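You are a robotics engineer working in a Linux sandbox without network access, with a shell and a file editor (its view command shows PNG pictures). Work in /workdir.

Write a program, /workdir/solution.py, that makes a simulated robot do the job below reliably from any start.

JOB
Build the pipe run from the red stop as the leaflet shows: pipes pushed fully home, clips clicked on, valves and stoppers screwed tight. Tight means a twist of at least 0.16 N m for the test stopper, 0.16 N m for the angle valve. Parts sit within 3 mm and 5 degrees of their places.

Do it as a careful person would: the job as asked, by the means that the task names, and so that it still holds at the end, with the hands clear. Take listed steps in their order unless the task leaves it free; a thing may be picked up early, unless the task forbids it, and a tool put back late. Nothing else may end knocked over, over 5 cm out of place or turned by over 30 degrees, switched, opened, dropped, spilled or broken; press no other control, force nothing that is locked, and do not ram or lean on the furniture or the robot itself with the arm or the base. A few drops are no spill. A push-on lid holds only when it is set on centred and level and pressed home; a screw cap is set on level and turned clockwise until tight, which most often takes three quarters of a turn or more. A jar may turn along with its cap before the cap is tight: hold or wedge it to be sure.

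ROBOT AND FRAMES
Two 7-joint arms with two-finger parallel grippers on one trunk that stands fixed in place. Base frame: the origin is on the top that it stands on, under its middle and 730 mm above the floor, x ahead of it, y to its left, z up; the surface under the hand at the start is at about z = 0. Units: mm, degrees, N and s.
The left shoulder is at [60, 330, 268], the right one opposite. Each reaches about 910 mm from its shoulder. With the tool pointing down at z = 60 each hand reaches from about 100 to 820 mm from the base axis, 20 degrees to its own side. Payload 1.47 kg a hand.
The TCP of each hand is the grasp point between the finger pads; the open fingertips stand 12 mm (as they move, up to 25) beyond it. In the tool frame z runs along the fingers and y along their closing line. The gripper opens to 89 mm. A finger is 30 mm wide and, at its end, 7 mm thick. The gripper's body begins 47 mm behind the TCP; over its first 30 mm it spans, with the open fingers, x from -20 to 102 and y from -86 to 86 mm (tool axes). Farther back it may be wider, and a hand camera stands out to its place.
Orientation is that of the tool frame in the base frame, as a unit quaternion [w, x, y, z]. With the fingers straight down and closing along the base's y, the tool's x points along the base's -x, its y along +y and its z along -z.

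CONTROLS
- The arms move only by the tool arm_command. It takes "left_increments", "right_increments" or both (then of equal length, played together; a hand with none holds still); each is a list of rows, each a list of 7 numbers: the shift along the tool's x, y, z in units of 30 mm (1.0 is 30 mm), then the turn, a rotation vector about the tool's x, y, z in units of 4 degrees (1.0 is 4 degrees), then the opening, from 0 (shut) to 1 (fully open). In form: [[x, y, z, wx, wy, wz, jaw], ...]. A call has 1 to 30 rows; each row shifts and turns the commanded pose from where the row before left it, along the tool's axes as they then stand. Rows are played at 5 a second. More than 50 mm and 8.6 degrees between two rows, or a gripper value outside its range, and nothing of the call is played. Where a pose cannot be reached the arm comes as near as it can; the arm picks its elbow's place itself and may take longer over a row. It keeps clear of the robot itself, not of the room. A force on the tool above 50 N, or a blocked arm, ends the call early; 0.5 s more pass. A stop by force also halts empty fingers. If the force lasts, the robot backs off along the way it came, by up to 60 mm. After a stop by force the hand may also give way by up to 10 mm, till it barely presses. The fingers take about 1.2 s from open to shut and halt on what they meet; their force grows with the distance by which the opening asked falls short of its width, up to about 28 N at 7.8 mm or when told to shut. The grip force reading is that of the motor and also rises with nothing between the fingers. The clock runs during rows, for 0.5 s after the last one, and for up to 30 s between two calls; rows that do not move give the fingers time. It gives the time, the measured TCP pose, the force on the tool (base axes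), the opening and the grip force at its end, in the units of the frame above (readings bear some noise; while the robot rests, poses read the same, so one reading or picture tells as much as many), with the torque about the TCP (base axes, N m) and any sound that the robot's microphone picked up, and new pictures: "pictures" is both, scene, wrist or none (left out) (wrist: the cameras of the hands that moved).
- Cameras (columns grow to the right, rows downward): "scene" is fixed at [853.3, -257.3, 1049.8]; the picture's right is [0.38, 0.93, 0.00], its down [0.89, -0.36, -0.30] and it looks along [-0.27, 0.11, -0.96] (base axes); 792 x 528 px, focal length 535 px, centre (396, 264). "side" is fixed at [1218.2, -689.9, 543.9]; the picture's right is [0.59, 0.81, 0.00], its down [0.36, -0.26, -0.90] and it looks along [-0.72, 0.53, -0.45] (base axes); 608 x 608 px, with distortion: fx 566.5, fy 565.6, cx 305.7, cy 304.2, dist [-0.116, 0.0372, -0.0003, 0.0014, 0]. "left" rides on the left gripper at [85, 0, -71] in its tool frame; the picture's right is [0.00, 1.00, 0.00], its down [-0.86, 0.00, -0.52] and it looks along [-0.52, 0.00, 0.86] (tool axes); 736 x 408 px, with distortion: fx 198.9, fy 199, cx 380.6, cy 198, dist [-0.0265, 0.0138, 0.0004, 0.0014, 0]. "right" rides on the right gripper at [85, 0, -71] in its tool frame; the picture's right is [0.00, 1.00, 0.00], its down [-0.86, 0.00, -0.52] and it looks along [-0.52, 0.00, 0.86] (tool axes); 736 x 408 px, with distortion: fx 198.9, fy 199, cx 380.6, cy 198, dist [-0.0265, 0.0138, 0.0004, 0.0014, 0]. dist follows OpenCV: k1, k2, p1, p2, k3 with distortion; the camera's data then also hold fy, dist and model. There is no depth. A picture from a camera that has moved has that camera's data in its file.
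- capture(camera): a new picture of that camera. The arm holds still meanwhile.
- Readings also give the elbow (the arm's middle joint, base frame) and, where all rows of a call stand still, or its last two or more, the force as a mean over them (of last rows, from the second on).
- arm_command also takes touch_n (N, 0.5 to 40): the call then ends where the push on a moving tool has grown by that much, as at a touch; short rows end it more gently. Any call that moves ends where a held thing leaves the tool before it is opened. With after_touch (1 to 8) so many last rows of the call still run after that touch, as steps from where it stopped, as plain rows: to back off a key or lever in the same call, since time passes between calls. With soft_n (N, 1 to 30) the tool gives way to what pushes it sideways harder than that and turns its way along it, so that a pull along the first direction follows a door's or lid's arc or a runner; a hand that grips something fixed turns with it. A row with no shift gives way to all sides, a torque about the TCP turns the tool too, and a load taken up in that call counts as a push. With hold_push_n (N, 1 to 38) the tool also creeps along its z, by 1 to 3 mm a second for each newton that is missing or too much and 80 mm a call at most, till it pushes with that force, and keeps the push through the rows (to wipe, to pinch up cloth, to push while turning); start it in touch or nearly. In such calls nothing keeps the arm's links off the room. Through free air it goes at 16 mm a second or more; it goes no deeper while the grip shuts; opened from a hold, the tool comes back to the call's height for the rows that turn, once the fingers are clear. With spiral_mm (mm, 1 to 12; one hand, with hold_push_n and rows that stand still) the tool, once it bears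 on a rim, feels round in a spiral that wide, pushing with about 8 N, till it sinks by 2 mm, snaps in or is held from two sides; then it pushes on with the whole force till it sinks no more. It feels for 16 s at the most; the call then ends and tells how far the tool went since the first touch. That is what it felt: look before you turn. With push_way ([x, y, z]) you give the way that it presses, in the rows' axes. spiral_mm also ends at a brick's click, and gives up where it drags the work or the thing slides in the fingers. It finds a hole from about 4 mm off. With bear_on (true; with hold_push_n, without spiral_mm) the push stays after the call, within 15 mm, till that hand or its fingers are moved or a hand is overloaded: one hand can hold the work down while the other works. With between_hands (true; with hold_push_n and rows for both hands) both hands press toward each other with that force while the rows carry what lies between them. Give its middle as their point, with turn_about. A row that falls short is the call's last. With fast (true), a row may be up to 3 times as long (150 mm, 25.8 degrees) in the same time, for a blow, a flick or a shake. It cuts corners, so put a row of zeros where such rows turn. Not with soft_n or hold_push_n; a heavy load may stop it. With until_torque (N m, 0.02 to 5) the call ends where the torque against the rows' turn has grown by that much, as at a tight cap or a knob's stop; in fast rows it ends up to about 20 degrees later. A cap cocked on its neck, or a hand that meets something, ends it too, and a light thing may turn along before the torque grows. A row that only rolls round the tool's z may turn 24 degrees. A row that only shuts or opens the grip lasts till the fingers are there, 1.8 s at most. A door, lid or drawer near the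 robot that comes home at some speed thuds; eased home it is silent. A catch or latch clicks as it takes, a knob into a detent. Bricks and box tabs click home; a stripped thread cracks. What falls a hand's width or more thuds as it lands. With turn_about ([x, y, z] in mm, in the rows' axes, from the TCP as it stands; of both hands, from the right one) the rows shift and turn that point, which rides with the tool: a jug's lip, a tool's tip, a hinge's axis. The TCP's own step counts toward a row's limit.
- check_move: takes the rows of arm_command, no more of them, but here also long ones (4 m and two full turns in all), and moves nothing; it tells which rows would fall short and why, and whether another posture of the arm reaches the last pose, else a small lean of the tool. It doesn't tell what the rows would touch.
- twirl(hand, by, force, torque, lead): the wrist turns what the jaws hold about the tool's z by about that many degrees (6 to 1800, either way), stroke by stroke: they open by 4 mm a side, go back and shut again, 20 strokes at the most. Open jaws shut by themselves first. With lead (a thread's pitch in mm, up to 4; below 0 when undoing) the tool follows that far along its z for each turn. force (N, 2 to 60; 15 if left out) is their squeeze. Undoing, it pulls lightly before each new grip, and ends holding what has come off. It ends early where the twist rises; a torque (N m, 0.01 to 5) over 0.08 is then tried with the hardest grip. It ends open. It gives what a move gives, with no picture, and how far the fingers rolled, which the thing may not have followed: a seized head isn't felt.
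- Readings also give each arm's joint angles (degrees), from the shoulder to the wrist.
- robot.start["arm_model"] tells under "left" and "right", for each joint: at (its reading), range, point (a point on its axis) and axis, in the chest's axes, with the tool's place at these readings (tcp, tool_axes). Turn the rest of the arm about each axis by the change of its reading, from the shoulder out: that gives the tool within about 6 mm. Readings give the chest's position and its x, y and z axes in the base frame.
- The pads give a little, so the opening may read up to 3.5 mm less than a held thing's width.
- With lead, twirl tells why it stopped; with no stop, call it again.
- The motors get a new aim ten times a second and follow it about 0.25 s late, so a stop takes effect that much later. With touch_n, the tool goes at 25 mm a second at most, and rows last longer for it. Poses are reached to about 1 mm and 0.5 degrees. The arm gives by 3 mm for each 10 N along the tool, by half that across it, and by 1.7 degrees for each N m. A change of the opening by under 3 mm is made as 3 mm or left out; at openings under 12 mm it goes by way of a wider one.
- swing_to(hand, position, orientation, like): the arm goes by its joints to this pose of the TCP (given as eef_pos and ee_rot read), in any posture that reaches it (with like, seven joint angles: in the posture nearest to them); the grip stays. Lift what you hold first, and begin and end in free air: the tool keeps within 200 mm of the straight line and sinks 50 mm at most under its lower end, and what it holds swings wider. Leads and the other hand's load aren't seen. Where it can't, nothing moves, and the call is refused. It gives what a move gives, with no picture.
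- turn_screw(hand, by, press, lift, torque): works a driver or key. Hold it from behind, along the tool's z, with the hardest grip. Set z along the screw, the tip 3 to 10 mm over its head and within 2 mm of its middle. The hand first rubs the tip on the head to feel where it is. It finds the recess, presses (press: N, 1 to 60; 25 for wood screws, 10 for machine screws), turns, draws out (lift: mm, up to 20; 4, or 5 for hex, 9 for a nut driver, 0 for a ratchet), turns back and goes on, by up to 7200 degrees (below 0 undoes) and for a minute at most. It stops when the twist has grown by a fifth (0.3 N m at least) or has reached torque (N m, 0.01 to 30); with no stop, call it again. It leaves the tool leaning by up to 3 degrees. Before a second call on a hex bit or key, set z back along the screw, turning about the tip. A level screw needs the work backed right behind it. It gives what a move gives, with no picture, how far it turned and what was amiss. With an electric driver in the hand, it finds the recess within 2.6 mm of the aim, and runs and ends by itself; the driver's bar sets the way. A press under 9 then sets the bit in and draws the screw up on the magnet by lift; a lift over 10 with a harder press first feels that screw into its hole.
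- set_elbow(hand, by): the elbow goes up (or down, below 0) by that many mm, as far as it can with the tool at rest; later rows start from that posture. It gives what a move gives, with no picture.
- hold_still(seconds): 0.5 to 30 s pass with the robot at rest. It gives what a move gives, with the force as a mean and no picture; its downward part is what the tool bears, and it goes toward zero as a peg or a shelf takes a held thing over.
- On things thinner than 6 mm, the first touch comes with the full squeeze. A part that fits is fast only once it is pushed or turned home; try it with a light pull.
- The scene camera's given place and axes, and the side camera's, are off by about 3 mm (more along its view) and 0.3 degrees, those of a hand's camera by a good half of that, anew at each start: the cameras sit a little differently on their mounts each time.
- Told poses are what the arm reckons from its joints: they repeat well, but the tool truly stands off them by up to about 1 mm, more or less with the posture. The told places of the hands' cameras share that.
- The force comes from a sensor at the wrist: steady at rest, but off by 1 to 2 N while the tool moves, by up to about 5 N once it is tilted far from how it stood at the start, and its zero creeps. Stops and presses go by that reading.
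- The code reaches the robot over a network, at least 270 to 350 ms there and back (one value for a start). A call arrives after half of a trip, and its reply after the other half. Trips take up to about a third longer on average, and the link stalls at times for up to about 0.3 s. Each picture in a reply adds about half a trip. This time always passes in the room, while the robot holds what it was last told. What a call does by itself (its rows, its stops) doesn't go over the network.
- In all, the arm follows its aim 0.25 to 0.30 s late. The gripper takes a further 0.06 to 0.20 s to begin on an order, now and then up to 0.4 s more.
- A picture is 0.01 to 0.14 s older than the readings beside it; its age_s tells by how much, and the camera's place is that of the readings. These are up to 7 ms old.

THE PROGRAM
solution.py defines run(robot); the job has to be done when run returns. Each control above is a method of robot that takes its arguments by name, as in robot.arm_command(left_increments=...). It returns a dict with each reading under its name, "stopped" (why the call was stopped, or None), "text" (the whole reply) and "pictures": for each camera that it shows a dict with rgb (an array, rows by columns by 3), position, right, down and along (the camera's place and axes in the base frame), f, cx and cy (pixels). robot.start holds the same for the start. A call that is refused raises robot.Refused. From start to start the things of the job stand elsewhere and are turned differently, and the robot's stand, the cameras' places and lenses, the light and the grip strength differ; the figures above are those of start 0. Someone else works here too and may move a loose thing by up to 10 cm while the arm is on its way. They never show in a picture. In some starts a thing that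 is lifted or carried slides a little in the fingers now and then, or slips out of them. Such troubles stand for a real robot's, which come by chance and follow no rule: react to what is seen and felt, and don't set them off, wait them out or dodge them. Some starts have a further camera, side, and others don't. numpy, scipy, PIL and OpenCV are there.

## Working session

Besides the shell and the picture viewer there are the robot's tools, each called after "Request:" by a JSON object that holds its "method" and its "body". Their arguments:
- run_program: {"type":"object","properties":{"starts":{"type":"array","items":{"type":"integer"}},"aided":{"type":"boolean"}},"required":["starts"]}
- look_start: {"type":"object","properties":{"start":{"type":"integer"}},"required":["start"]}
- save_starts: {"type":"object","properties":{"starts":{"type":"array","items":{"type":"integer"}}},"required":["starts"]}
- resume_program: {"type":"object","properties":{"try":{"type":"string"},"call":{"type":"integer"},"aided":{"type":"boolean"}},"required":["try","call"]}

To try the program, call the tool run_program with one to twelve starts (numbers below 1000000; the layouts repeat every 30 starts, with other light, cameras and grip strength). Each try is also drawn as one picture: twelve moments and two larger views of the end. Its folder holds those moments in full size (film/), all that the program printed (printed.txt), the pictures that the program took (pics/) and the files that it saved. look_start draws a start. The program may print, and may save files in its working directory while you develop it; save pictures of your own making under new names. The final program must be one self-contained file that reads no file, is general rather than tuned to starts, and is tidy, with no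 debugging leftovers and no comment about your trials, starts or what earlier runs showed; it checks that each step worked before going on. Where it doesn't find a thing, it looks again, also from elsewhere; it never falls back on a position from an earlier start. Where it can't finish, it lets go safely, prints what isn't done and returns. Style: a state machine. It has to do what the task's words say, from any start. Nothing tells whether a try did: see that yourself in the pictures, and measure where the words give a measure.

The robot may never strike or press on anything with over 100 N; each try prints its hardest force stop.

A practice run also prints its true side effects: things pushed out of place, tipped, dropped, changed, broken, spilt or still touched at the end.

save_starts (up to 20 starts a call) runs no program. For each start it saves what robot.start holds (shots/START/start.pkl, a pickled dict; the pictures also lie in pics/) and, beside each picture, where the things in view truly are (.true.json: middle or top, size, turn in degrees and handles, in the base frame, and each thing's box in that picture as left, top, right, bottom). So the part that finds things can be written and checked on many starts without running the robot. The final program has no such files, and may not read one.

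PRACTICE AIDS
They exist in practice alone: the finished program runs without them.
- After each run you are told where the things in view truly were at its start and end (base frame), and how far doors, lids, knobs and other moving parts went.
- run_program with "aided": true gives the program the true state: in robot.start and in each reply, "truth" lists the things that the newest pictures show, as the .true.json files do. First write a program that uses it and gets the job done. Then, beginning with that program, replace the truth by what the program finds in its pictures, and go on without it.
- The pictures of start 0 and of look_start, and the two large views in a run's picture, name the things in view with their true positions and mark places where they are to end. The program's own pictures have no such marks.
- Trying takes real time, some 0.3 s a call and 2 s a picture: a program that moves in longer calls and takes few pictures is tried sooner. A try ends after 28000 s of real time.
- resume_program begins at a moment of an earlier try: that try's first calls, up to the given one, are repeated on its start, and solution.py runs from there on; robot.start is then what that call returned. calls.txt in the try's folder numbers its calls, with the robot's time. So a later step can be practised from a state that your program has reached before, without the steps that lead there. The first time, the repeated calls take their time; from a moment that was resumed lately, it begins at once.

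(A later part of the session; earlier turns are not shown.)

```bash
cd /workdir; cat src/a_base.py
```

```text
"""Builds the pipe run of the leaflet: fittings and pipes from the red stop on, then clips, valves and stoppers.

The scene camera finds the bench and the loose parts roughly; the hand cameras measure them by fitting the edges of
their shapes. A planner picks the grasps, with stops on the way for parts that lie the wrong way up. Parts are set
down and driven home by touch. The state machine in Job runs these steps and checks each before going on.
"""

from dataclasses import dataclass, replace
from enum import Enum
from functools import cache
from itertools import product

import cv2
import numpy as np
from scipy.spatial.transform import Rotation

# ----------------------------------------------------------------- geometry
# Poses are 4 x 4 matrices in the base frame; units are mm, degrees and N.

X, Y, Z = np.eye(3)


def unit(v):
    return v / (np.linalg.norm(v, axis=-1, keepdims=True) + 1e-12)


def dot(a, b):
    return np.sum(a * b, axis=-1)


def bearing(v):
    return np.degrees(np.arctan2(v[..., 1], v[..., 0]))


def angle_between(a, b):
    return np.degrees(np.arccos(np.clip(dot(unit(a), unit(b)), -1, 1)))


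def angle_about(axis, a, b):
    """The turn about an axis that takes direction a to direction b, both square to it."""
    return np.degrees(np.arctan2(dot(np.cross(a, b), axis), dot(a, b)))


def between(a, b, radians):
    """Direction a, turned toward direction b, which is square to it."""
    return np.cos(radians)[..., None] * a + np.sin(radians)[..., None] * b


def slope(v):
    return np.arctan2(v[0], v[2])


def shift(x=0.0, y=0.0, z=0.0):
    pose = np.eye(4)
    pose[:3, 3] = x, y, z
    return pose


def spin(axis, degrees=1.0):
    """The turn about an axis through the origin; the axis's length scales the angle."""
    pose = np.eye(4)
    pose[:3, :3] = Rotation.from_rotvec(np.radians(degrees) * np.asarray(axis, float)).as_matrix()
    return pose


def turn_of(pose):
    return np.degrees(Rotation.from_matrix(pose[:3, :3]).as_rotvec())


def tipped(a, b):
    """The smallest turn that takes direction a to direction b."""
    return spin(unit(np.cross(a, b) + 1e-9 * Y), angle_between(a, b))


def placed(pose, position):
    pose = pose.copy()
    pose[:3, 3] = position
    return pose


def moved(pose, offset):
    return placed(pose, pose[:3, 3] + offset)


def apply(pose, points):
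    return points @ np.swapaxes(pose[..., :3, :3], -1, -2) + (pose[:3, 3] if pose.ndim == 2 else pose[..., None, :3, 3])


inv = np.linalg.inv
DOWN = np.diag([1.0, -1, -1, 1])    # fingers down, hand camera toward +x


def turns(axis, angles):
    poses = np.tile(np.eye(4), (len(angles), 1, 1))
    poses[:, :3, :3] = Rotation.from_rotvec(np.outer(np.radians(angles), axis)).as_matrix()
    return poses


def every(firsts, seconds):
    """Each of the first poses followed by each of the second."""
    return (np.asarray(firsts)[:, None] @ np.asarray(seconds)).reshape(-1, 4, 4)


def grid(xs, ys, step, z=0.0):
    """Level points at most a step apart, x growing with the columns and y with the rows."""
    x, y = np.meshgrid(*(np.linspace(low, high, int(np.ceil((high - low) / step)) + 1) for low, high in (xs, ys)))
    return np.dstack([x, y, np.full(x.shape, z)])


def line(start, end, step):
    """Poses from start (left out) to end, at most step mm and 8 degrees apart."""
    way, turn = end[:3, 3] - start[:3, 3], turn_of(inv(start) @ end)
    count = int(max(np.linalg.norm(way) / step, np.linalg.norm(turn) / 8)) + 1
    return [moved(start @ spin(turn, k / count), way * k / count) for k in range(1, count + 1)]


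# --------------------------------------------------------------------- arms

FULL_GAP = 88.9
LEAFLET_HALF, BERTH = 212, 22       # half the leaflet's width, and the room that the arm should leave it


class Setback(Exception):
    """Something did not go as planned; the step is looked at afresh."""


def fingertip(gap):
    """How far the fingertips stand beyond the TCP at an opening."""
    return np.sqrt(55 ** 2 - (gap / 2 - 9) ** 2) - 29.6


class Arm:
    """One arm: its reach, its commanded pose and its moves. The left arm is the right one's mirror image."""

    TO_ELBOW, TO_WRIST, TO_TOOL = np.array([(52.5, 0, 293), (-77.5, 0, 342.5), (-76, 0, 247)])
    # Balls (x, y, z, radius) that hold the shoulder's housing and the upper arm, and the elbow and the forearm.
    UPPER_BALLS = np.array([(0, 75, 0, 64), (0, 72, 40, 64), (0, 68, 75, 64), (0, 62, 110, 64), (0, 30, 160, 58), (0, 0, 220, 58)])
    FORE_BALLS = np.array([(0, 15, 0, 70), (-40, 10, 70, 58), (-77, 0, 140, 55), (-77, 0, 210, 55), (-77, 0, 280, 60)])

    def __init__(self, robot, name, readings):
        self.robot, self.name, self.readings = robot, name, readings
        self.shoulder = np.add(robot.start["chest position"], robot.start["arm_model"][name]["point"][0])
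        self.side = np.sign(self.shoulder[1])
        self.mirror = np.diag([1, -self.side, 1, 1])
        self.hurdle = None      # the pose of a level edge that the arm has to reach over, x along it
        self.aim = self.pose()
        self.opening = min(self.gap(), FULL_GAP)
        self.unloaded = self.read("contact_force")
        self.snaps = 0

    def read(self, what):
        return np.array(self.readings[f"{self.name}_{what}"], float)

    def pose(self):
        pose = shift(*self.read("eef_pos"))
        pose[:3, :3] = Rotation.from_quat(np.roll(self.read("ee_rot"), -1)).as_matrix()
        return pose

    def gap(self):
        return float(self.read("finger_gap"))

    def load(self):
        """The force on the tool, counted from when it last rested in free air."""
        return self.read("contact_force") - self.unloaded

    def posture(self, poses):
        """The joint angles for these tool poses, with the elbow up and the shoulder's housing turned back."""
        camera, _, along, place = np.moveaxis((self.mirror @ shift(*-self.shoulder) @ poses)[..., :3, :], -1, 0)
        upper, fore = np.linalg.norm([self.TO_ELBOW, self.TO_WRIST], axis=1)
        forearm = unit(place * (1, 1, 0))
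        for _ in range(8):
            out = unit(forearm - dot(forearm, along)[..., None] * along)
            wrist = place - self.TO_TOOL[2] * along + self.TO_TOOL[0] * out
            span, heading = np.linalg.norm(wrist, axis=-1), np.radians(bearing(wrist))
            lift = np.arccos(np.clip((upper ** 2 + span ** 2 - fore ** 2) / (2 * upper * span), -1, 1)) + slope(self.TO_ELBOW)
            first = heading + np.clip(0.3 - heading, 0.3 * lift, 0.6 * lift ** 2)
            ahead = between(X, Y, first)
            forward, up = dot(wrist, ahead), wrist[..., 2]
            second = np.arctan2(forward, up) - np.arccos(np.clip(span * np.cos(lift) / np.hypot(forward, up), -1, 1))
            arm = between(Z, ahead, second)
            bent = unit(wrist - dot(wrist, arm)[..., None] * arm)
            fourth = np.arctan2(dot(wrist, bent) - self.TO_ELBOW[0], dot(wrist, arm) - self.TO_ELBOW[2]) - slope(self.TO_WRIST)
            forearm = between(arm, bent, fourth)
        return np.stack([np.degrees(first), np.degrees(second), angle_about(arm, np.cross(Z, ahead), np.cross(arm, bent)),
                         np.degrees(fourth), angle_about(forearm, np.cross(arm, bent), np.cross(forearm, along)),
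                         angle_between(forearm, along), angle_about(along, out, camera)], axis=-1)

    def reach(self, postures):
        """The tool's poses at these joint angles, and how far the arm then stays from the hurdle."""
        frame, frames = np.eye(4), []
        offsets = 0 * X, 0 * X, 0 * X, self.TO_ELBOW, self.TO_WRIST, 0 * X, self.TO_TOOL
        for angles, axis, offset in zip(np.moveaxis(postures, -1, 0), (Z, Y, Z, Y, Z, Y, Z), offsets):
            frame = frame @ shift(*offset) @ turns(axis, angles)
            frames.append(shift(*self.shoulder) @ self.mirror @ frame)
        tools, room = frames[6] @ spin(Z, 180) @ self.mirror, np.full(len(postures), np.inf)
        for frame, balls in ((frames[1], self.UPPER_BALLS), (frames[3], self.FORE_BALLS)) * (self.hurdle is not None):
            x, y, z = np.moveaxis(apply(inv(self.hurdle) @ frame, balls[:, :3]), -1, 0)
            distances = np.linalg.norm([np.maximum(np.abs(x) - LEAFLET_HALF, 0), y, np.maximum(z, 0)], axis=0)
            room = np.minimum(room, (distances - balls[:, 3]).min(1))
        return tools, room

    def ease(self, poses):
        """How far the poses keep from the limits of the joints and from the hurdle; below 0 is out of reach."""
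        postures = self.posture(poses)
        _, _, _, elbow, twist, bend, roll = postures.T
        return np.min([(elbow - 52) * 1.3, 165 - elbow, (155 - np.abs(twist)) / 2, bend - 22, 140 - bend,
                       (150 - np.abs(roll)) / 2, self.reach(postures)[1]], axis=0)

    def call(self, control, **arguments):
        reply = getattr(self.robot, control)(**arguments)
        self.readings.update(reply)
        self.snaps += any(said.startswith("heard") and "snap" in said for said in reply["text"].splitlines())
        trace(self, control, arguments, reply)  #DEV
        return reply

    def play(self, poses, rest=0, **options):
        """Runs through the poses, then rests for some rows. Returns why it was stopped, or None."""
        rows = []
        for pose in list(poses) + [poses[-1] if len(poses) else self.aim] * rest:
            step = inv(self.aim) @ pose
            rows.append(np.r_[step[:3, 3] / 30, turn_of(step) / 4, self.opening / FULL_GAP].round(6).tolist())
            self.aim = pose
        for first in range(0, len(rows), 30):
            reply = self.call("arm_command", **{f"{self.name}_increments": rows[first:first + 30]}, **options)
            if reply["stopped"]:
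                self.aim = self.pose()
                return reply["stopped"]
        return None

    def follow(self, poses, rest=0):
        stopped = self.play(poses, rest)
        if stopped:
            raise Setback(stopped)

    def jump(self, pose, posture):
        """Goes quickly to a pose in a posture. Tells whether the arm found a way."""
        try:
            reply = self.call("swing_to", hand=self.name, position=pose[:3, 3].tolist(), like=posture.tolist(),
                              orientation=np.roll(Rotation.from_matrix(pose[:3, :3]).as_quat(), 1).tolist())
        except self.robot.Refused as refusal:  #DEV
            note('  ! refused', self.name, refusal, self.read("joint angles").round(), posture.round(), pose[:3, 3].round())  #DEV
            return False  #DEV
        except self.robot.Refused:
            return False
        self.aim = self.pose() if reply["stopped"] else pose
        if reply["stopped"]:
            raise Setback(reply["stopped"])
        return True

    def glide(self, pose, posture):
        """Goes the same way as a jump, but at a slow and even pace, so that nothing is flung if it slips."""
        start = self.read("joint angles")
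        marks = [*self.reach(np.linspace(start, posture, int(np.abs(posture - start).max() / 15) + 2))[0][1:-1], pose]
        self.follow([step for leg in zip([self.aim, *marks], marks) for step in line(*leg, 20)])
        note('  glide off %.0f' % np.abs(self.read("joint angles") - posture).max(), (self.pose() - pose)[:3, 3].round()) if np.abs(self.read("joint angles") - posture).max() > 15 else 0  #DEV
        if np.abs(self.read("joint angles") - posture).max() > 8:
            self.jump(pose, posture)

    def swing(self, pose, gently):
        """Goes to a pose by the joints, in legs, so that the elbow keeps its place."""
        start, end = self.read("joint angles"), self.posture(pose)
        postures = np.linspace(start, end, int(np.abs(end - start)[:6].max() / (25 if gently else 40)) + 2)[1:]
        for tool, posture in zip([*self.reach(postures)[0][:-1], pose], postures):
            if gently or not self.jump(tool, posture):
                self.glide(tool, posture)

    def move(self, pose, step=30, rest=0):
        self.follow(line(self.aim, pose, step), rest)

    def nudge(self, offset, step=30, rest=0):
        self.move(moved(self.aim, offset), step, rest)

    def grip(self, opening):
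        self.opening = min(opening, FULL_GAP)
        self.follow([], rest=1)

    def tare(self):
        self.unloaded = self.read("contact_force")

    def settle(self, position):
        """Goes to a position close by and corrects what the joints' friction leaves."""
        for _ in range(4):
            error = position - self.pose()[:3, 3]
            if np.abs(error[:2]).max() < 0.4:
                break
            self.nudge(0.9 * error, step=5, rest=1)

    def feel(self, offset, force, step):
        """Moves by the offset or until a touch. Tells whether there was one."""
        stopped = self.play(line(self.aim, moved(self.aim, offset), step), touch_n=force)
        if stopped and "force on the tool changed" not in stopped:
            raise Setback(stopped)
        return bool(stopped)

    def lower(self, pose, beyond=0.0, force=3.5):
        """Feels its way straight down to the pose or a little beyond. Returns how far above it the tool stops."""
        for _ in range(12):
            error = pose[:3, 3] - self.pose()[:3, 3]
            far = -error[2] > 12
            drop = min(-error[2] - 7, 35) if far else beyond - error[2]
            if drop < 0.6 or self.load()[2] > force or self.feel(np.r_[0.8 * error[:2], -drop], force, 3.5 if far else 1.3):
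                break
        return self.pose()[2, 3] - pose[2, 3]

    def push(self, goal, way, force):
        """Goes along a way in small steps, giving way sideways, till the goal, the force or a snap is reached."""
        snaps = self.snaps
        for _ in range(70):
            pose, load = self.pose(), self.load()
            error = (goal - pose)[:3, 3]
            if error @ way < 0.3 or -load @ way > force or self.snaps > snaps:
                break
            give = 0.25 * (load - Z) + 0.4 * error
            step = give + way * (min(1.5, force / 2, error @ way + 0.5) - give @ way)
            self.follow([moved(self.aim @ spin(turn_of(inv(pose) @ goal), 0.5), step)], rest=1)

    def press(self, force):
        self.push(moved(self.pose(), -15 * Z), -Z, force)

    def hemmed_in(self, way):
        """Whether the held part meets a wall close by, both along a way and against it."""
        home, walls = self.pose(), 0
        for side in both(way):
            self.push(moved(home, 4 * side), side, 2.2)
            walls += -self.load() @ side > 2.2
            note('  probe', (self.pose() - home)[:3, 3].round(1), self.load().round(1))  #DEV
            self.settle(home[:3, 3])
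        return walls == 2

    def relax(self, resting=1.0):
        """Gives way to the load on the tool, all but a light downward push."""
        for _ in range(8):
            load = self.load()
            load[2] = max(load[2] - resting, min(load[2], 0))
            if np.linalg.norm(load) < 1.3:
                break
            self.nudge(0.25 * load, step=3, rest=1)
```

```bash
cd /workdir; cat src/b_shapes.py src/c_models.py src/d_vision.py src/f_kinds.py
```

```text
# ------------------------------------------------------------------- shapes

class Shape:
    """A body made of convex prisms, each an outline drawn out along the z of a pose."""

    def __init__(self, *prisms, creases=True):
        self.prisms = prisms
        edges, planes = zip(*(self.describe(prism) for prism in prisms))
        edges = list(map(np.concatenate, zip(*edges)))
        self.normals, self.offsets = map(np.concatenate, zip(*planes))
        self.first = np.cumsum([0] + [len(offsets) for _, offsets in planes[:-1]])
        bare = (self.outside(edges[0]) < 0.01).sum(1) == 1
        self.points, self.tangents, self.face, self.other_face, self.sharp, self.length = (e[bare] for e in edges)
        self.sharp &= creases
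        self.middle = (self.points.min(0) + self.points.max(0)) / 2

    @staticmethod
    def describe(prism):
        """Points along a prism's edges, with the faces that meet there, and its planes."""
        bottom, top = np.split(corners(prism), 2)
        count = len(top)
        up = np.tile(prism[3][:3, 2], (count, 1))
        sides = unit(np.cross(np.roll(bottom, -1, 0) - bottom, up))
        starts = np.vstack([bottom, top, bottom])
        ways = np.vstack([np.roll(bottom, -1, 0), np.roll(top, -1, 0), top]) - starts
        lengths = np.linalg.norm(ways, axis=1)
        pieces = np.int32(lengths / 2.03) + 1
        edge = np.repeat(np.arange(3 * count), pieces)
        share = np.concatenate([(np.arange(n) + 0.5) / n for n in pieces])
        edges = (starts[edge] + ways[edge] * share[:, None], unit(ways)[edge], np.tile(sides, (3, 1))[edge],
                 np.vstack([-up, up, np.roll(sides, 1, 0)])[edge], (edge < 2 * count) | (count < 9),
                 (lengths / pieces)[edge])
        normals = np.vstack([sides, -up[0], up[0]])
        return edges, (normals, dot(normals, np.vstack([bottom, bottom[0], top[0]])))

    def at(self, pose):
        """The prisms, carried to a pose."""
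        return [(outline, low, high, pose @ own) for outline, low, high, own in self.prisms]

    def outside(self, points):
        """About how far each point lies outside each prism."""
        return np.maximum.reduceat(points @ self.normals.T - self.offsets, self.first, axis=1)

    def exit(self, points, ways):
        """How far along each ray it last leaves the body; minus infinity where it misses."""
        slope = (ways @ self.normals.T).astype(np.float32) + np.float32(1e-7)
        reach = (self.offsets - 0.1 - points @ self.normals.T).astype(np.float32) / slope
        enters = np.maximum.reduceat(np.where(slope < 0, reach, -np.inf), self.first, axis=1)
        leaves = np.minimum.reduceat(np.where(slope > 0, reach, np.inf), self.first, axis=1)
        return np.where(leaves > enters, leaves, -np.inf).max(1)

    def edges(self, pose, eye):
        """The outline and creases that show from the eye: points, tangents and the lengths they stand for."""
        ways = unit(apply(inv(pose), eye) - self.points)
        facing, other_facing = dot(self.face, ways), dot(self.other_face, ways)
        distinct = np.minimum(facing, other_facing) > 0.05      # a crease of a face seen edge-on merges with the outline
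        shown = np.flatnonzero(((facing > 0) ^ (other_facing > 0)) | (self.sharp & distinct))
        shown = shown[self.exit(self.points[shown], ways[shown]) < 0]
        return apply(pose, self.points[shown]), self.tangents[shown] @ pose[:3, :3].T, self.length[shown]


def corners(prism):
    outline, low, high, pose = prism
    return apply(pose, np.vstack([np.c_[outline, np.full(len(outline), z)] for z in (low, high)]))


def box(xs, ys, zs):
    (x0, x1), (y0, y1) = sorted(xs), sorted(ys)
    return np.array([(x0, y0), (x1, y0), (x1, y1), (x0, y1)], float), min(zs), max(zs), np.eye(4)


def rod(radius, low, high, pose=np.eye(4), sides=24):
    angles = np.arange(sides) * 2 * np.pi / sides
    return radius * np.c_[np.cos(angles), np.sin(angles)], low, high, pose


def bore(radius, mouth, pose=np.eye(4)):
    """The rim of a hole in a face."""
    return rod(radius, mouth - 1, mouth + 0.02, pose)


def both(half):
    return -half, half


# -------------------------------------------------------- the things of the job
# The bench's and the rail's frames lie on the table, x along the run, away from the red stop.
# A part's frame lies at its foot, z up as it is to be fitted; a pipe's lies in its middle.

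BOARD_TOP, RAIL_FLOOR, PIPE_HEIGHT, BLOCK_TOP = 12, 16, 36, 25
RING_TOP, THREAD = 46, 10        # the height of a fitting, and the length that screws into it
CLIP_TOP = 37
RAIL_ON_BENCH = shift(0, 70)
BLOCKS = [shift(x, -100) for x in (-300, -220, 220, 300)]
STATIONS = -190.3, -70.7, 48.9, 168.5    # where the fittings stand along the rail
SEATS = -130, -10, 110           # where the pipes' middles and the clips sit

BOARD = Shape(box(both(400), both(180), (0, BOARD_TOP)))
BLOCK = Shape(box(both(17), both(17), (BOARD_TOP, BLOCK_TOP)), bore(8.8, BLOCK_TOP))
CHOCKS = Shape(*[box((e * 188, e * 218), (70 + f * 28, 70 + f * 39.5), (BOARD_TOP, 18.5)) for e in both(1) for f in both(1)],
               *[box((e * 223.5, e * 235), (55, 85), (BOARD_TOP, 18.5)) for e in both(1)])
CRADLE_PLACES = [shift(x + e, -25) for x in (-135, 0, 135) for e in both(34.4)]
CRADLE = Shape(*[box(both(4), (f * 8, f * 12.4), (BOARD_TOP, 27.5)) for f in both(1)])
BENCH = Shape(*BOARD.prisms, *CHOCKS.prisms,
              *[prism for shape, places in ((CRADLE, CRADLE_PLACES), (BLOCK, BLOCKS)) for at in places for prism in shape.at(at)])
RAIL = Shape(box((-222, -208.1), both(26.8), (BOARD_TOP, 34)),
             *[box((-221, 222.4), (f * 23.9, f * 25.8), (24, 24.4)) for f in both(1)],
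             *[box((x + e * 9.2, x + e * 11.4), both(22), (RAIL_FLOOR, 22)) for x in SEATS for e in both(1)],
             *[box((x - 3.9, x + 3.9), both(7.2), (RAIL_FLOOR, 28.7)) for x in SEATS], creases=False)
RAIL_BED = Shape(box(both(222), both(26.8), (BOARD_TOP, RAIL_FLOOR)))
CRADLE_BULK = Shape(box(both(4), both(12.4), (BOARD_TOP, 27.5)))
LEAFLET = Shape((np.array([(-6.0, 0), (200, 0), (200, 275), (125, 275)]), -216, 216, spin(Y, 90) @ spin(Z, 90)))
LEAFLET_TOP = shift(0, 140, 265)


def fitting_shape(*ends):
    sockets = [shift(z=20) @ spin(Y, 90 * end) for end in ends]
    return Shape(rod(13.35, 32.5, 46), bore(10, 46), box(both(17.8), both(21.7), (0, 3.6)),
                 box(both(11.25), both(11.25), (2, 32.5)), *[bore(1.9, 3.6, shift(y=y)) for y in both(17)],
                 *[rod(11.25, 0, 29.9, socket) for socket in sockets])


TEE_SHAPE, ELBOW_SHAPE = fitting_shape(-1, 1), fitting_shape(1)
PIPE_SHAPE = Shape(rod(7.5, -47.5, 47.5, spin(Y, 90)))
CLIP_SHAPE = Shape(box(both(7.6), both(21.5), (28, 35.9)), *[box(both(7.6), (f * 8.5, f * 21.5), (0, 29)) for f in both(1)])
VALVE_SHAPE = Shape(rod(14.85, 46, 59), rod(11.8, 58, 61.9), bore(6, 61.9), rod(11.3, 17, 47), rod(14.5, 10.1, 18.2, sides=6),
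                    rod(7.6, 0, 11), rod(4.8, 0, 22.1, shift(z=32) @ spin(Y, 90)))
STOPPER_SHAPE = Shape(rod(13.8, 14, 42.1), rod(11.4, 41, 43.9), rod(14.3, 10, 14.8), rod(7.5, 0, 11))


# ------------------------------------------------------------------- vision

def sample(image, pixels):
    """The image's values at sub-pixel places; zero outside."""
    pixels = np.float32(pixels - 0.5)
    values = cv2.remap(image, pixels.reshape(len(pixels), -1, 2), None, cv2.INTER_LINEAR)
    return values.reshape(*pixels.shape[:-1], *image.shape[2:])


class Picture:
    """A camera's picture, with the direction and strength of the edges in it."""

    def __init__(self, data):
        self.rgb, self.eye = data["rgb"], np.array(data["position"], float)
        self.axes = np.array([data["right"], data["down"], data["along"]], float)
        self.focal = np.array([data["f"], data.get("fy", data["f"])])
        self.centre, self.lens = np.array([data["cx"], data["cy"]]), data.get("dist", np.zeros(5))
        smooth = cv2.GaussianBlur(np.float32(self.rgb), (0, 0), 0.7)
        gx, gy = (cv2.Scharr(smooth, -1, *order, scale=1 / 32) for order in ((1, 0), (0, 1)))
        self.grain = np.dstack([dot(gx, gx) - dot(gy, gy), 2 * dot(gx, gy), dot(gx, gx) + dot(gy, gy)])
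        self.faint = 6 * np.median(self.grain[..., 2]) + 6
        self.clear = np.ones(self.rgb.shape[:2], np.float32)

    def project(self, points):
        seen = (points - self.eye) @ self.axes.T
        x, y = np.moveaxis(np.clip(seen[..., :2] / np.maximum(seen[..., 2:], 1), -2.5, 2.5), -1, 0)
        k1, k2, p1, p2, k3 = self.lens
        r = x * x + y * y
        scale = 1 + r * (k1 + r * (k2 + r * k3)) + 2 * (p1 * y + p2 * x)
        return self.centre + self.focal * np.stack([x * scale + p2 * r, y * scale + p1 * r], -1)

    def cover(self, prisms):
        """Leaves out what these prisms hide."""
        for prism in prisms:
            hull = cv2.convexHull(np.int32(self.project(corners(prism))))
            cv2.fillConvexPoly(self.clear, hull, 0)
            cv2.polylines(self.clear, [hull], True, 0, 5)

    def expect(self, shape, pose):
        """Where a shape's edges should show: points, pixels, doubled directions, and weights in pixels."""
        points, tangents, lengths = shape.edges(pose, self.eye)
        pixels = self.project(points)
        du, dv = (self.project(points + 0.1 * tangents) - pixels).T * 10
        size = np.hypot(du, dv) + 1e-6
        directions = np.c_[dv * dv - du * du, -2 * du * dv] / size[:, None] ** 2
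        return points, tangents, pixels, directions, lengths * size * sample(self.clear, pixels)

    def match(self, shape, pose, reach):
        """Looks across each expected edge for a real one within about reach pixels.

        Returns the points, the directions across, the distances in mm, how well each fits (0 to 1), and the weights.
        """
        points, tangents, pixels, directions, weights = self.expect(shape, pose)
        across = unit(np.cross(tangents, points - self.eye))
        stride = self.project(points + across) - pixels
        per_mm = np.linalg.norm(stride, axis=1) + 1e-6
        steps = np.arange(-np.ceil(2.5 * reach) - 1, np.ceil(2.5 * reach) + 2)
        grain = sample(self.grain, pixels[:, None] + steps[:, None] * (stride / per_mm[:, None])[:, None])
        energy = np.maximum(dot(grain[..., :2], directions[:, None]), 0)
        before, here, after = np.sqrt(energy[:, :-2]), np.sqrt(energy[:, 1:-1]), np.sqrt(energy[:, 2:])
        peak = (here > before) & (here >= after)
        offsets = steps[1:-1] + peak * (after - before) / np.maximum(4 * here - 2 * before - 2 * after, 1e-6)
        energy, total = energy[:, 1:-1], grain[:, 1:-1, 2] + 1e-6
        fits = peak * (energy / total) ** 3 * energy / (energy + self.faint) * np.exp(-(offsets / reach) ** 2 / 2)
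        best = np.arange(len(points)), np.argmax(fits * here ** 0.25, axis=1)
        return points, across, offsets[best] / per_mm, fits[best], weights


FREE = (20, 20, 20, 30, 30, 30)


def refine(shape, pose, pictures, slack=FREE, about=None, reaches=(3, 2, 2, 1.4, 1, 1, 0.8, 0.8)):
    """Draws a shape's pose onto the edges in the pictures.

    slack says how far it is likely to be off along and round the axes of the frame about, or of the shape.
    """
    about = pose @ shift(*shape.middle) if about is None else about
    own, slack, change = inv(about) @ pose, np.array(slack, float), np.zeros(6)
    for reach in reaches:
        matches = [picture.match(shape, pose, reach) for picture in pictures]
        points, across, distances, fits, weights = map(np.concatenate, zip(*matches))
        levers = np.radians(np.cross(points - about[:3, 3], across))
        rows = np.c_[across @ about[:3, :3], levers @ about[:3, :3]] * slack
        weighted = rows.T * fits * weights / 4
        step = np.linalg.solve(weighted @ rows + np.eye(6), weighted @ distances - change)
        change += step
        about = about @ shift(*(step * slack)[:3]) @ spin((step * slack)[3:])
        pose = about @ own
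    return pose


def support(shape, pose, pictures):
    """The share of a shape's edges that the pictures bear out, and the evidence in its favour in pixels."""
    fits, weights = map(np.concatenate, zip(*(picture.match(shape, pose, 0.8)[3:] for picture in pictures)))
    return fits @ weights / (weights.sum() + 30), (fits - 0.16) @ weights


def locate(shape, poses, pictures, *options):
    """Refines each of the poses and returns the one that the pictures bear out best."""
    return max((refine(shape, pose, pictures, *options) for pose in poses), key=lambda pose: support(shape, pose, pictures)[1])


def search(shape, rotations, place, pictures, count, coarse=2):
    """Slides the shape about the place in each of the rotations; returns the poses that lie best on the edges."""
    half = 36 // coarse
    offsets = np.mgrid[-20:21:2, -20:21:2, -14:15:3.5].reshape(3, -1).T
    poses = shift(*place) @ rotations @ shift(*-shape.middle)
    scores = np.zeros((len(poses), len(offsets)), np.float32)
    for picture in pictures:
        field = picture.grain[..., :2] * (picture.clear / (picture.grain[..., 2] + picture.faint))[..., None]
        field = cv2.resize(field, None, fx=1 / coarse, fy=1 / coarse, interpolation=cv2.INTER_AREA)
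        padded = np.pad(field, [[half], [half], [0]])
        windows = np.lib.stride_tricks.sliding_window_view(padded, (2 * half + 1,) * 2, axis=(0, 1))
        slides = (picture.project(place + offsets) - picture.project(place)) / coarse + half + 0.5
        for score, pose in zip(scores, poses):
            _, _, pixels, directions, weights = picture.expect(shape, pose)
            u, v = np.clip(np.int32(pixels / coarse), 0, np.array(field.shape[1::-1]) - 1).T
            votes = np.tensordot(np.float32(directions * weights[:, None]), windows[v, u], 2)
            score += sample(votes, slides) - 0.3 / coarse * weights.sum()
    return [moved(poses[k], offsets[scores[k].argmax()]) for k in np.argsort(-scores.max(1))[:count]]


# ------------------------------------------------------------------- grasps

@cache
def hand_points(width, leeway):
    """Points on the hand, in the tool frame, as it shuts on a width from a leeway on each side."""
    tip, inner, outer = fingertip(width), width / 2, width / 2 + leeway
    slices = [(tip, both(15), (inner, outer + 7), 5), (tip - 6, both(15), (inner, outer + 10), 7),
              *[(tip - back, both(15), (inner, outer + 13), 10) for back in (12, 17, 22)],
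              (tip - 29, both(17), (inner, outer + 14), 17), (tip - 36, both(18), (inner, outer + 15), 12),
              (tip - 50, both(19), (inner, outer + 29), 13), (tip - 66, both(20), (inner, outer + 43), 14),
              (-45, both(22), (6, 44), 15), (-47, (64, 104), (7, 21), 14), (-81, (-60, 106), (8, 23), 17),
              (-85, both(38), (30, 56), 20), (-122, (-60, 60), (10, 48), 20), (-175, both(50), (12, 58), 25),
              (-235, both(62), (15, 62), 31), (-300, both(62), (15, 62), 31)]
    half = np.vstack([grid(xs, ys, step, z).reshape(-1, 3) for z, xs, ys, step in slices])
    return np.vstack([half, half * (1, -1, 1)])


def finger_prisms(gap):
    tip, inner = fingertip(gap), gap / 2
    return [box(both(half), (side * inner, side * (inner + thick)), (tip - back, tip - front))
            for side in both(1) for half, thick, front, back in ((15, 8, 0, 36), (18, 30, 36, 66))]


# A grasp: the tool's pose in the part's frame, the width it shuts on, and how much less surely it holds than the best.
GRASP = np.dtype([("pose", float, (4, 4)), ("width", float), ("flaw", float)])


def grasps_on(width, frames, heights, patch, bulk=None, leans=(0, 15, 30, 45, 60, 70, 90, 120, 150, 180), flaw=0.0,
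              depths=(13, 9, 5.5, 2, -1.5)):
    """The grasps across a width along each frame's y whose pads lie well on the patch (x, z) and keep off the bulk."""
    tip, hand = fingertip(width), hand_points(width, 6)
    patch, hand = grid(*patch, 1).reshape(-1, 3)[:, [0, 2, 1]], hand[hand[:, 2] > -50]
    grasps, flips = [], turns(Z, (0, 180))
    for height, lean, aside, depth in product(heights, leans, (0, -7, 7), depths):
        pose = shift(z=height) @ spin(Y, lean) @ DOWN @ shift(aside, 0, depth - tip)
        touched = apply(inv(pose), patch)
        touched = touched[(np.abs(touched[:, 0]) < 13) & (touched[:, 2] < tip - 2)]
        spread = np.linalg.norm(touched.std(0)) if len(touched) > 3 else 0
        if spread > 2:
            own_flaw = flaw + 6 / spread + abs(aside) / 14 + np.linalg.norm(touched.mean(0) - Z * (tip - 9)) / 12
            grasps += [(turned @ flip, width, own_flaw) for turned in frames @ pose
                       if bulk is None or bulk.outside(apply(turned, hand)).min() > 1.2 for flip in flips]
    return np.array(grasps, GRASP)


def end_grasps(length, frames, flaw):
    """The grasps from foot to top."""
    return grasps_on(length, frames @ shift(z=length / 2) @ spin(Y, 90) @ spin(Z, 90), [0], (both(6), both(6)), None, [0], flaw)


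@dataclass(eq=False)
class Kind:
    name: str
    material: str
    shape: Shape
    plain: float        # the share of its edges that shows in a good fit
    downs: tuple        # the directions in its frame that may point down when it rests; the first is how it is fitted
    twins: tuple        # the turns about its z after which it fits as before
    grasps: np.ndarray
    screws: bool = False
    axle: np.ndarray = None     # the axis about which it is round

    def squared(self, pose):
        """A measured pose without what means nothing: the roll of a round part, and the last degrees of a tilt."""
        if self.axle is not None:
            rolls = pose @ turns(self.axle, range(0, 360, 2))
            pose = rolls[np.argmin(rolls[:, 2, :3] @ self.downs[-1])]
        for down in self.downs:
            if np.abs(down).max() == 1 and angle_between(pose[:3, :3] @ down, -Z) < 3:
                middle = shift(*apply(pose, self.shape.middle))
                return middle @ tipped(pose[:3, :3] @ down, -Z) @ inv(middle) @ pose
        return pose

    def resting(self, pose):
        """The pose that is turned like this one and touches a level top at the origin."""
        turned = placed(pose, 0)
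        return placed(turned, -np.r_[apply(turned, self.shape.middle)[:2], apply(turned, self.shape.points)[:, 2].min()])


def lying(rolls, pitch):
    return [apply(spin(Z, roll) @ spin(Y, pitch), X) for roll in rolls]


NOZZLE = Shape(rod(6.5, 0, 24, shift(z=32) @ spin(Y, 90)))
ROUND, LENGTHWISE, CROSSWISE = turns(Z, range(0, 360, 15)), turns(Z, (0, 180)), turns(Z, (90, 270))
RING, KNOB = ((0, 0), (33, 46)), ((0, 0), (46, 59))
ELBOW = Kind("elbow", "brass", ELBOW_SHAPE, 0.5, (-Z, *lying((90, 270), -12), *lying([180], -7), X, Z), (0,),
             np.r_[grasps_on(26.7, ROUND, [40], RING, Shape(*ELBOW_SHAPE.prisms[2:])), end_grasps(46, ROUND, 3),
                   grasps_on(43.4, LENGTHWISE, [2], (both(17), (0, 3)), flaw=4)])
TEE = Kind("tee", "brass", TEE_SHAPE, 0.5, (-Z, *lying((90, 270), -12), X, Z), (0, 180),
           np.r_[grasps_on(26.7, ROUND, [40], RING, Shape(*TEE_SHAPE.prisms[2:])), end_grasps(46, ROUND, 3),
                 grasps_on(59.8, CROSSWISE, [20], (both(9), (11, 29)), flaw=4)])
PIPE = Kind("pipe", "copper", PIPE_SHAPE, 0.5, (-Z,), (0, 180),
            grasps_on(15, LENGTHWISE, [0], (both(47), (0, 0)), leans=(0, 15, 30, 45), depths=(9, 5.5, 4, 3, 2, 0)), axle=X)
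CLIP = Kind("clip", "white", CLIP_SHAPE, 0.7, (-Z, X, -X, Y, Z), (0, 180),
            np.r_[grasps_on(43, LENGTHWISE, (14, 28), (both(7), (0, 36))), end_grasps(36, LENGTHWISE, 2),
                  grasps_on(15.5, CROSSWISE, [30], (both(21), (28, 36)))])
VALVE = Kind("valve", "chrome", VALVE_SHAPE, 0.33, (-Z, *lying((180, 124, 236, 67, 293), 3)), range(0, 360, 30),
             np.r_[grasps_on(29.7, ROUND, [53], KNOB, NOZZLE, [0]), end_grasps(62, ROUND, 2),
                   grasps_on(29.7, turns(Z, range(0, 360, 8)), (53, 56), KNOB, NOZZLE, (30, 45, 60, 70, 90)),
                   grasps_on(27, ROUND, [14], ((0, 0), (10, 18)), NOZZLE, [90], 3)], screws=True)
STOPPER = Kind("stopper", "blue", STOPPER_SHAPE, 0.5, (-Z, Z, *lying([0], -1)), range(0, 360, 30),
               np.r_[grasps_on(27.8, ROUND, (14, 24, 35), ((0, 0), (12, 42))), end_grasps(44, ROUND, 2)],
               screws=True, axle=Z)
KINDS = ELBOW, TEE, PIPE, CLIP, VALVE, STOPPER
```

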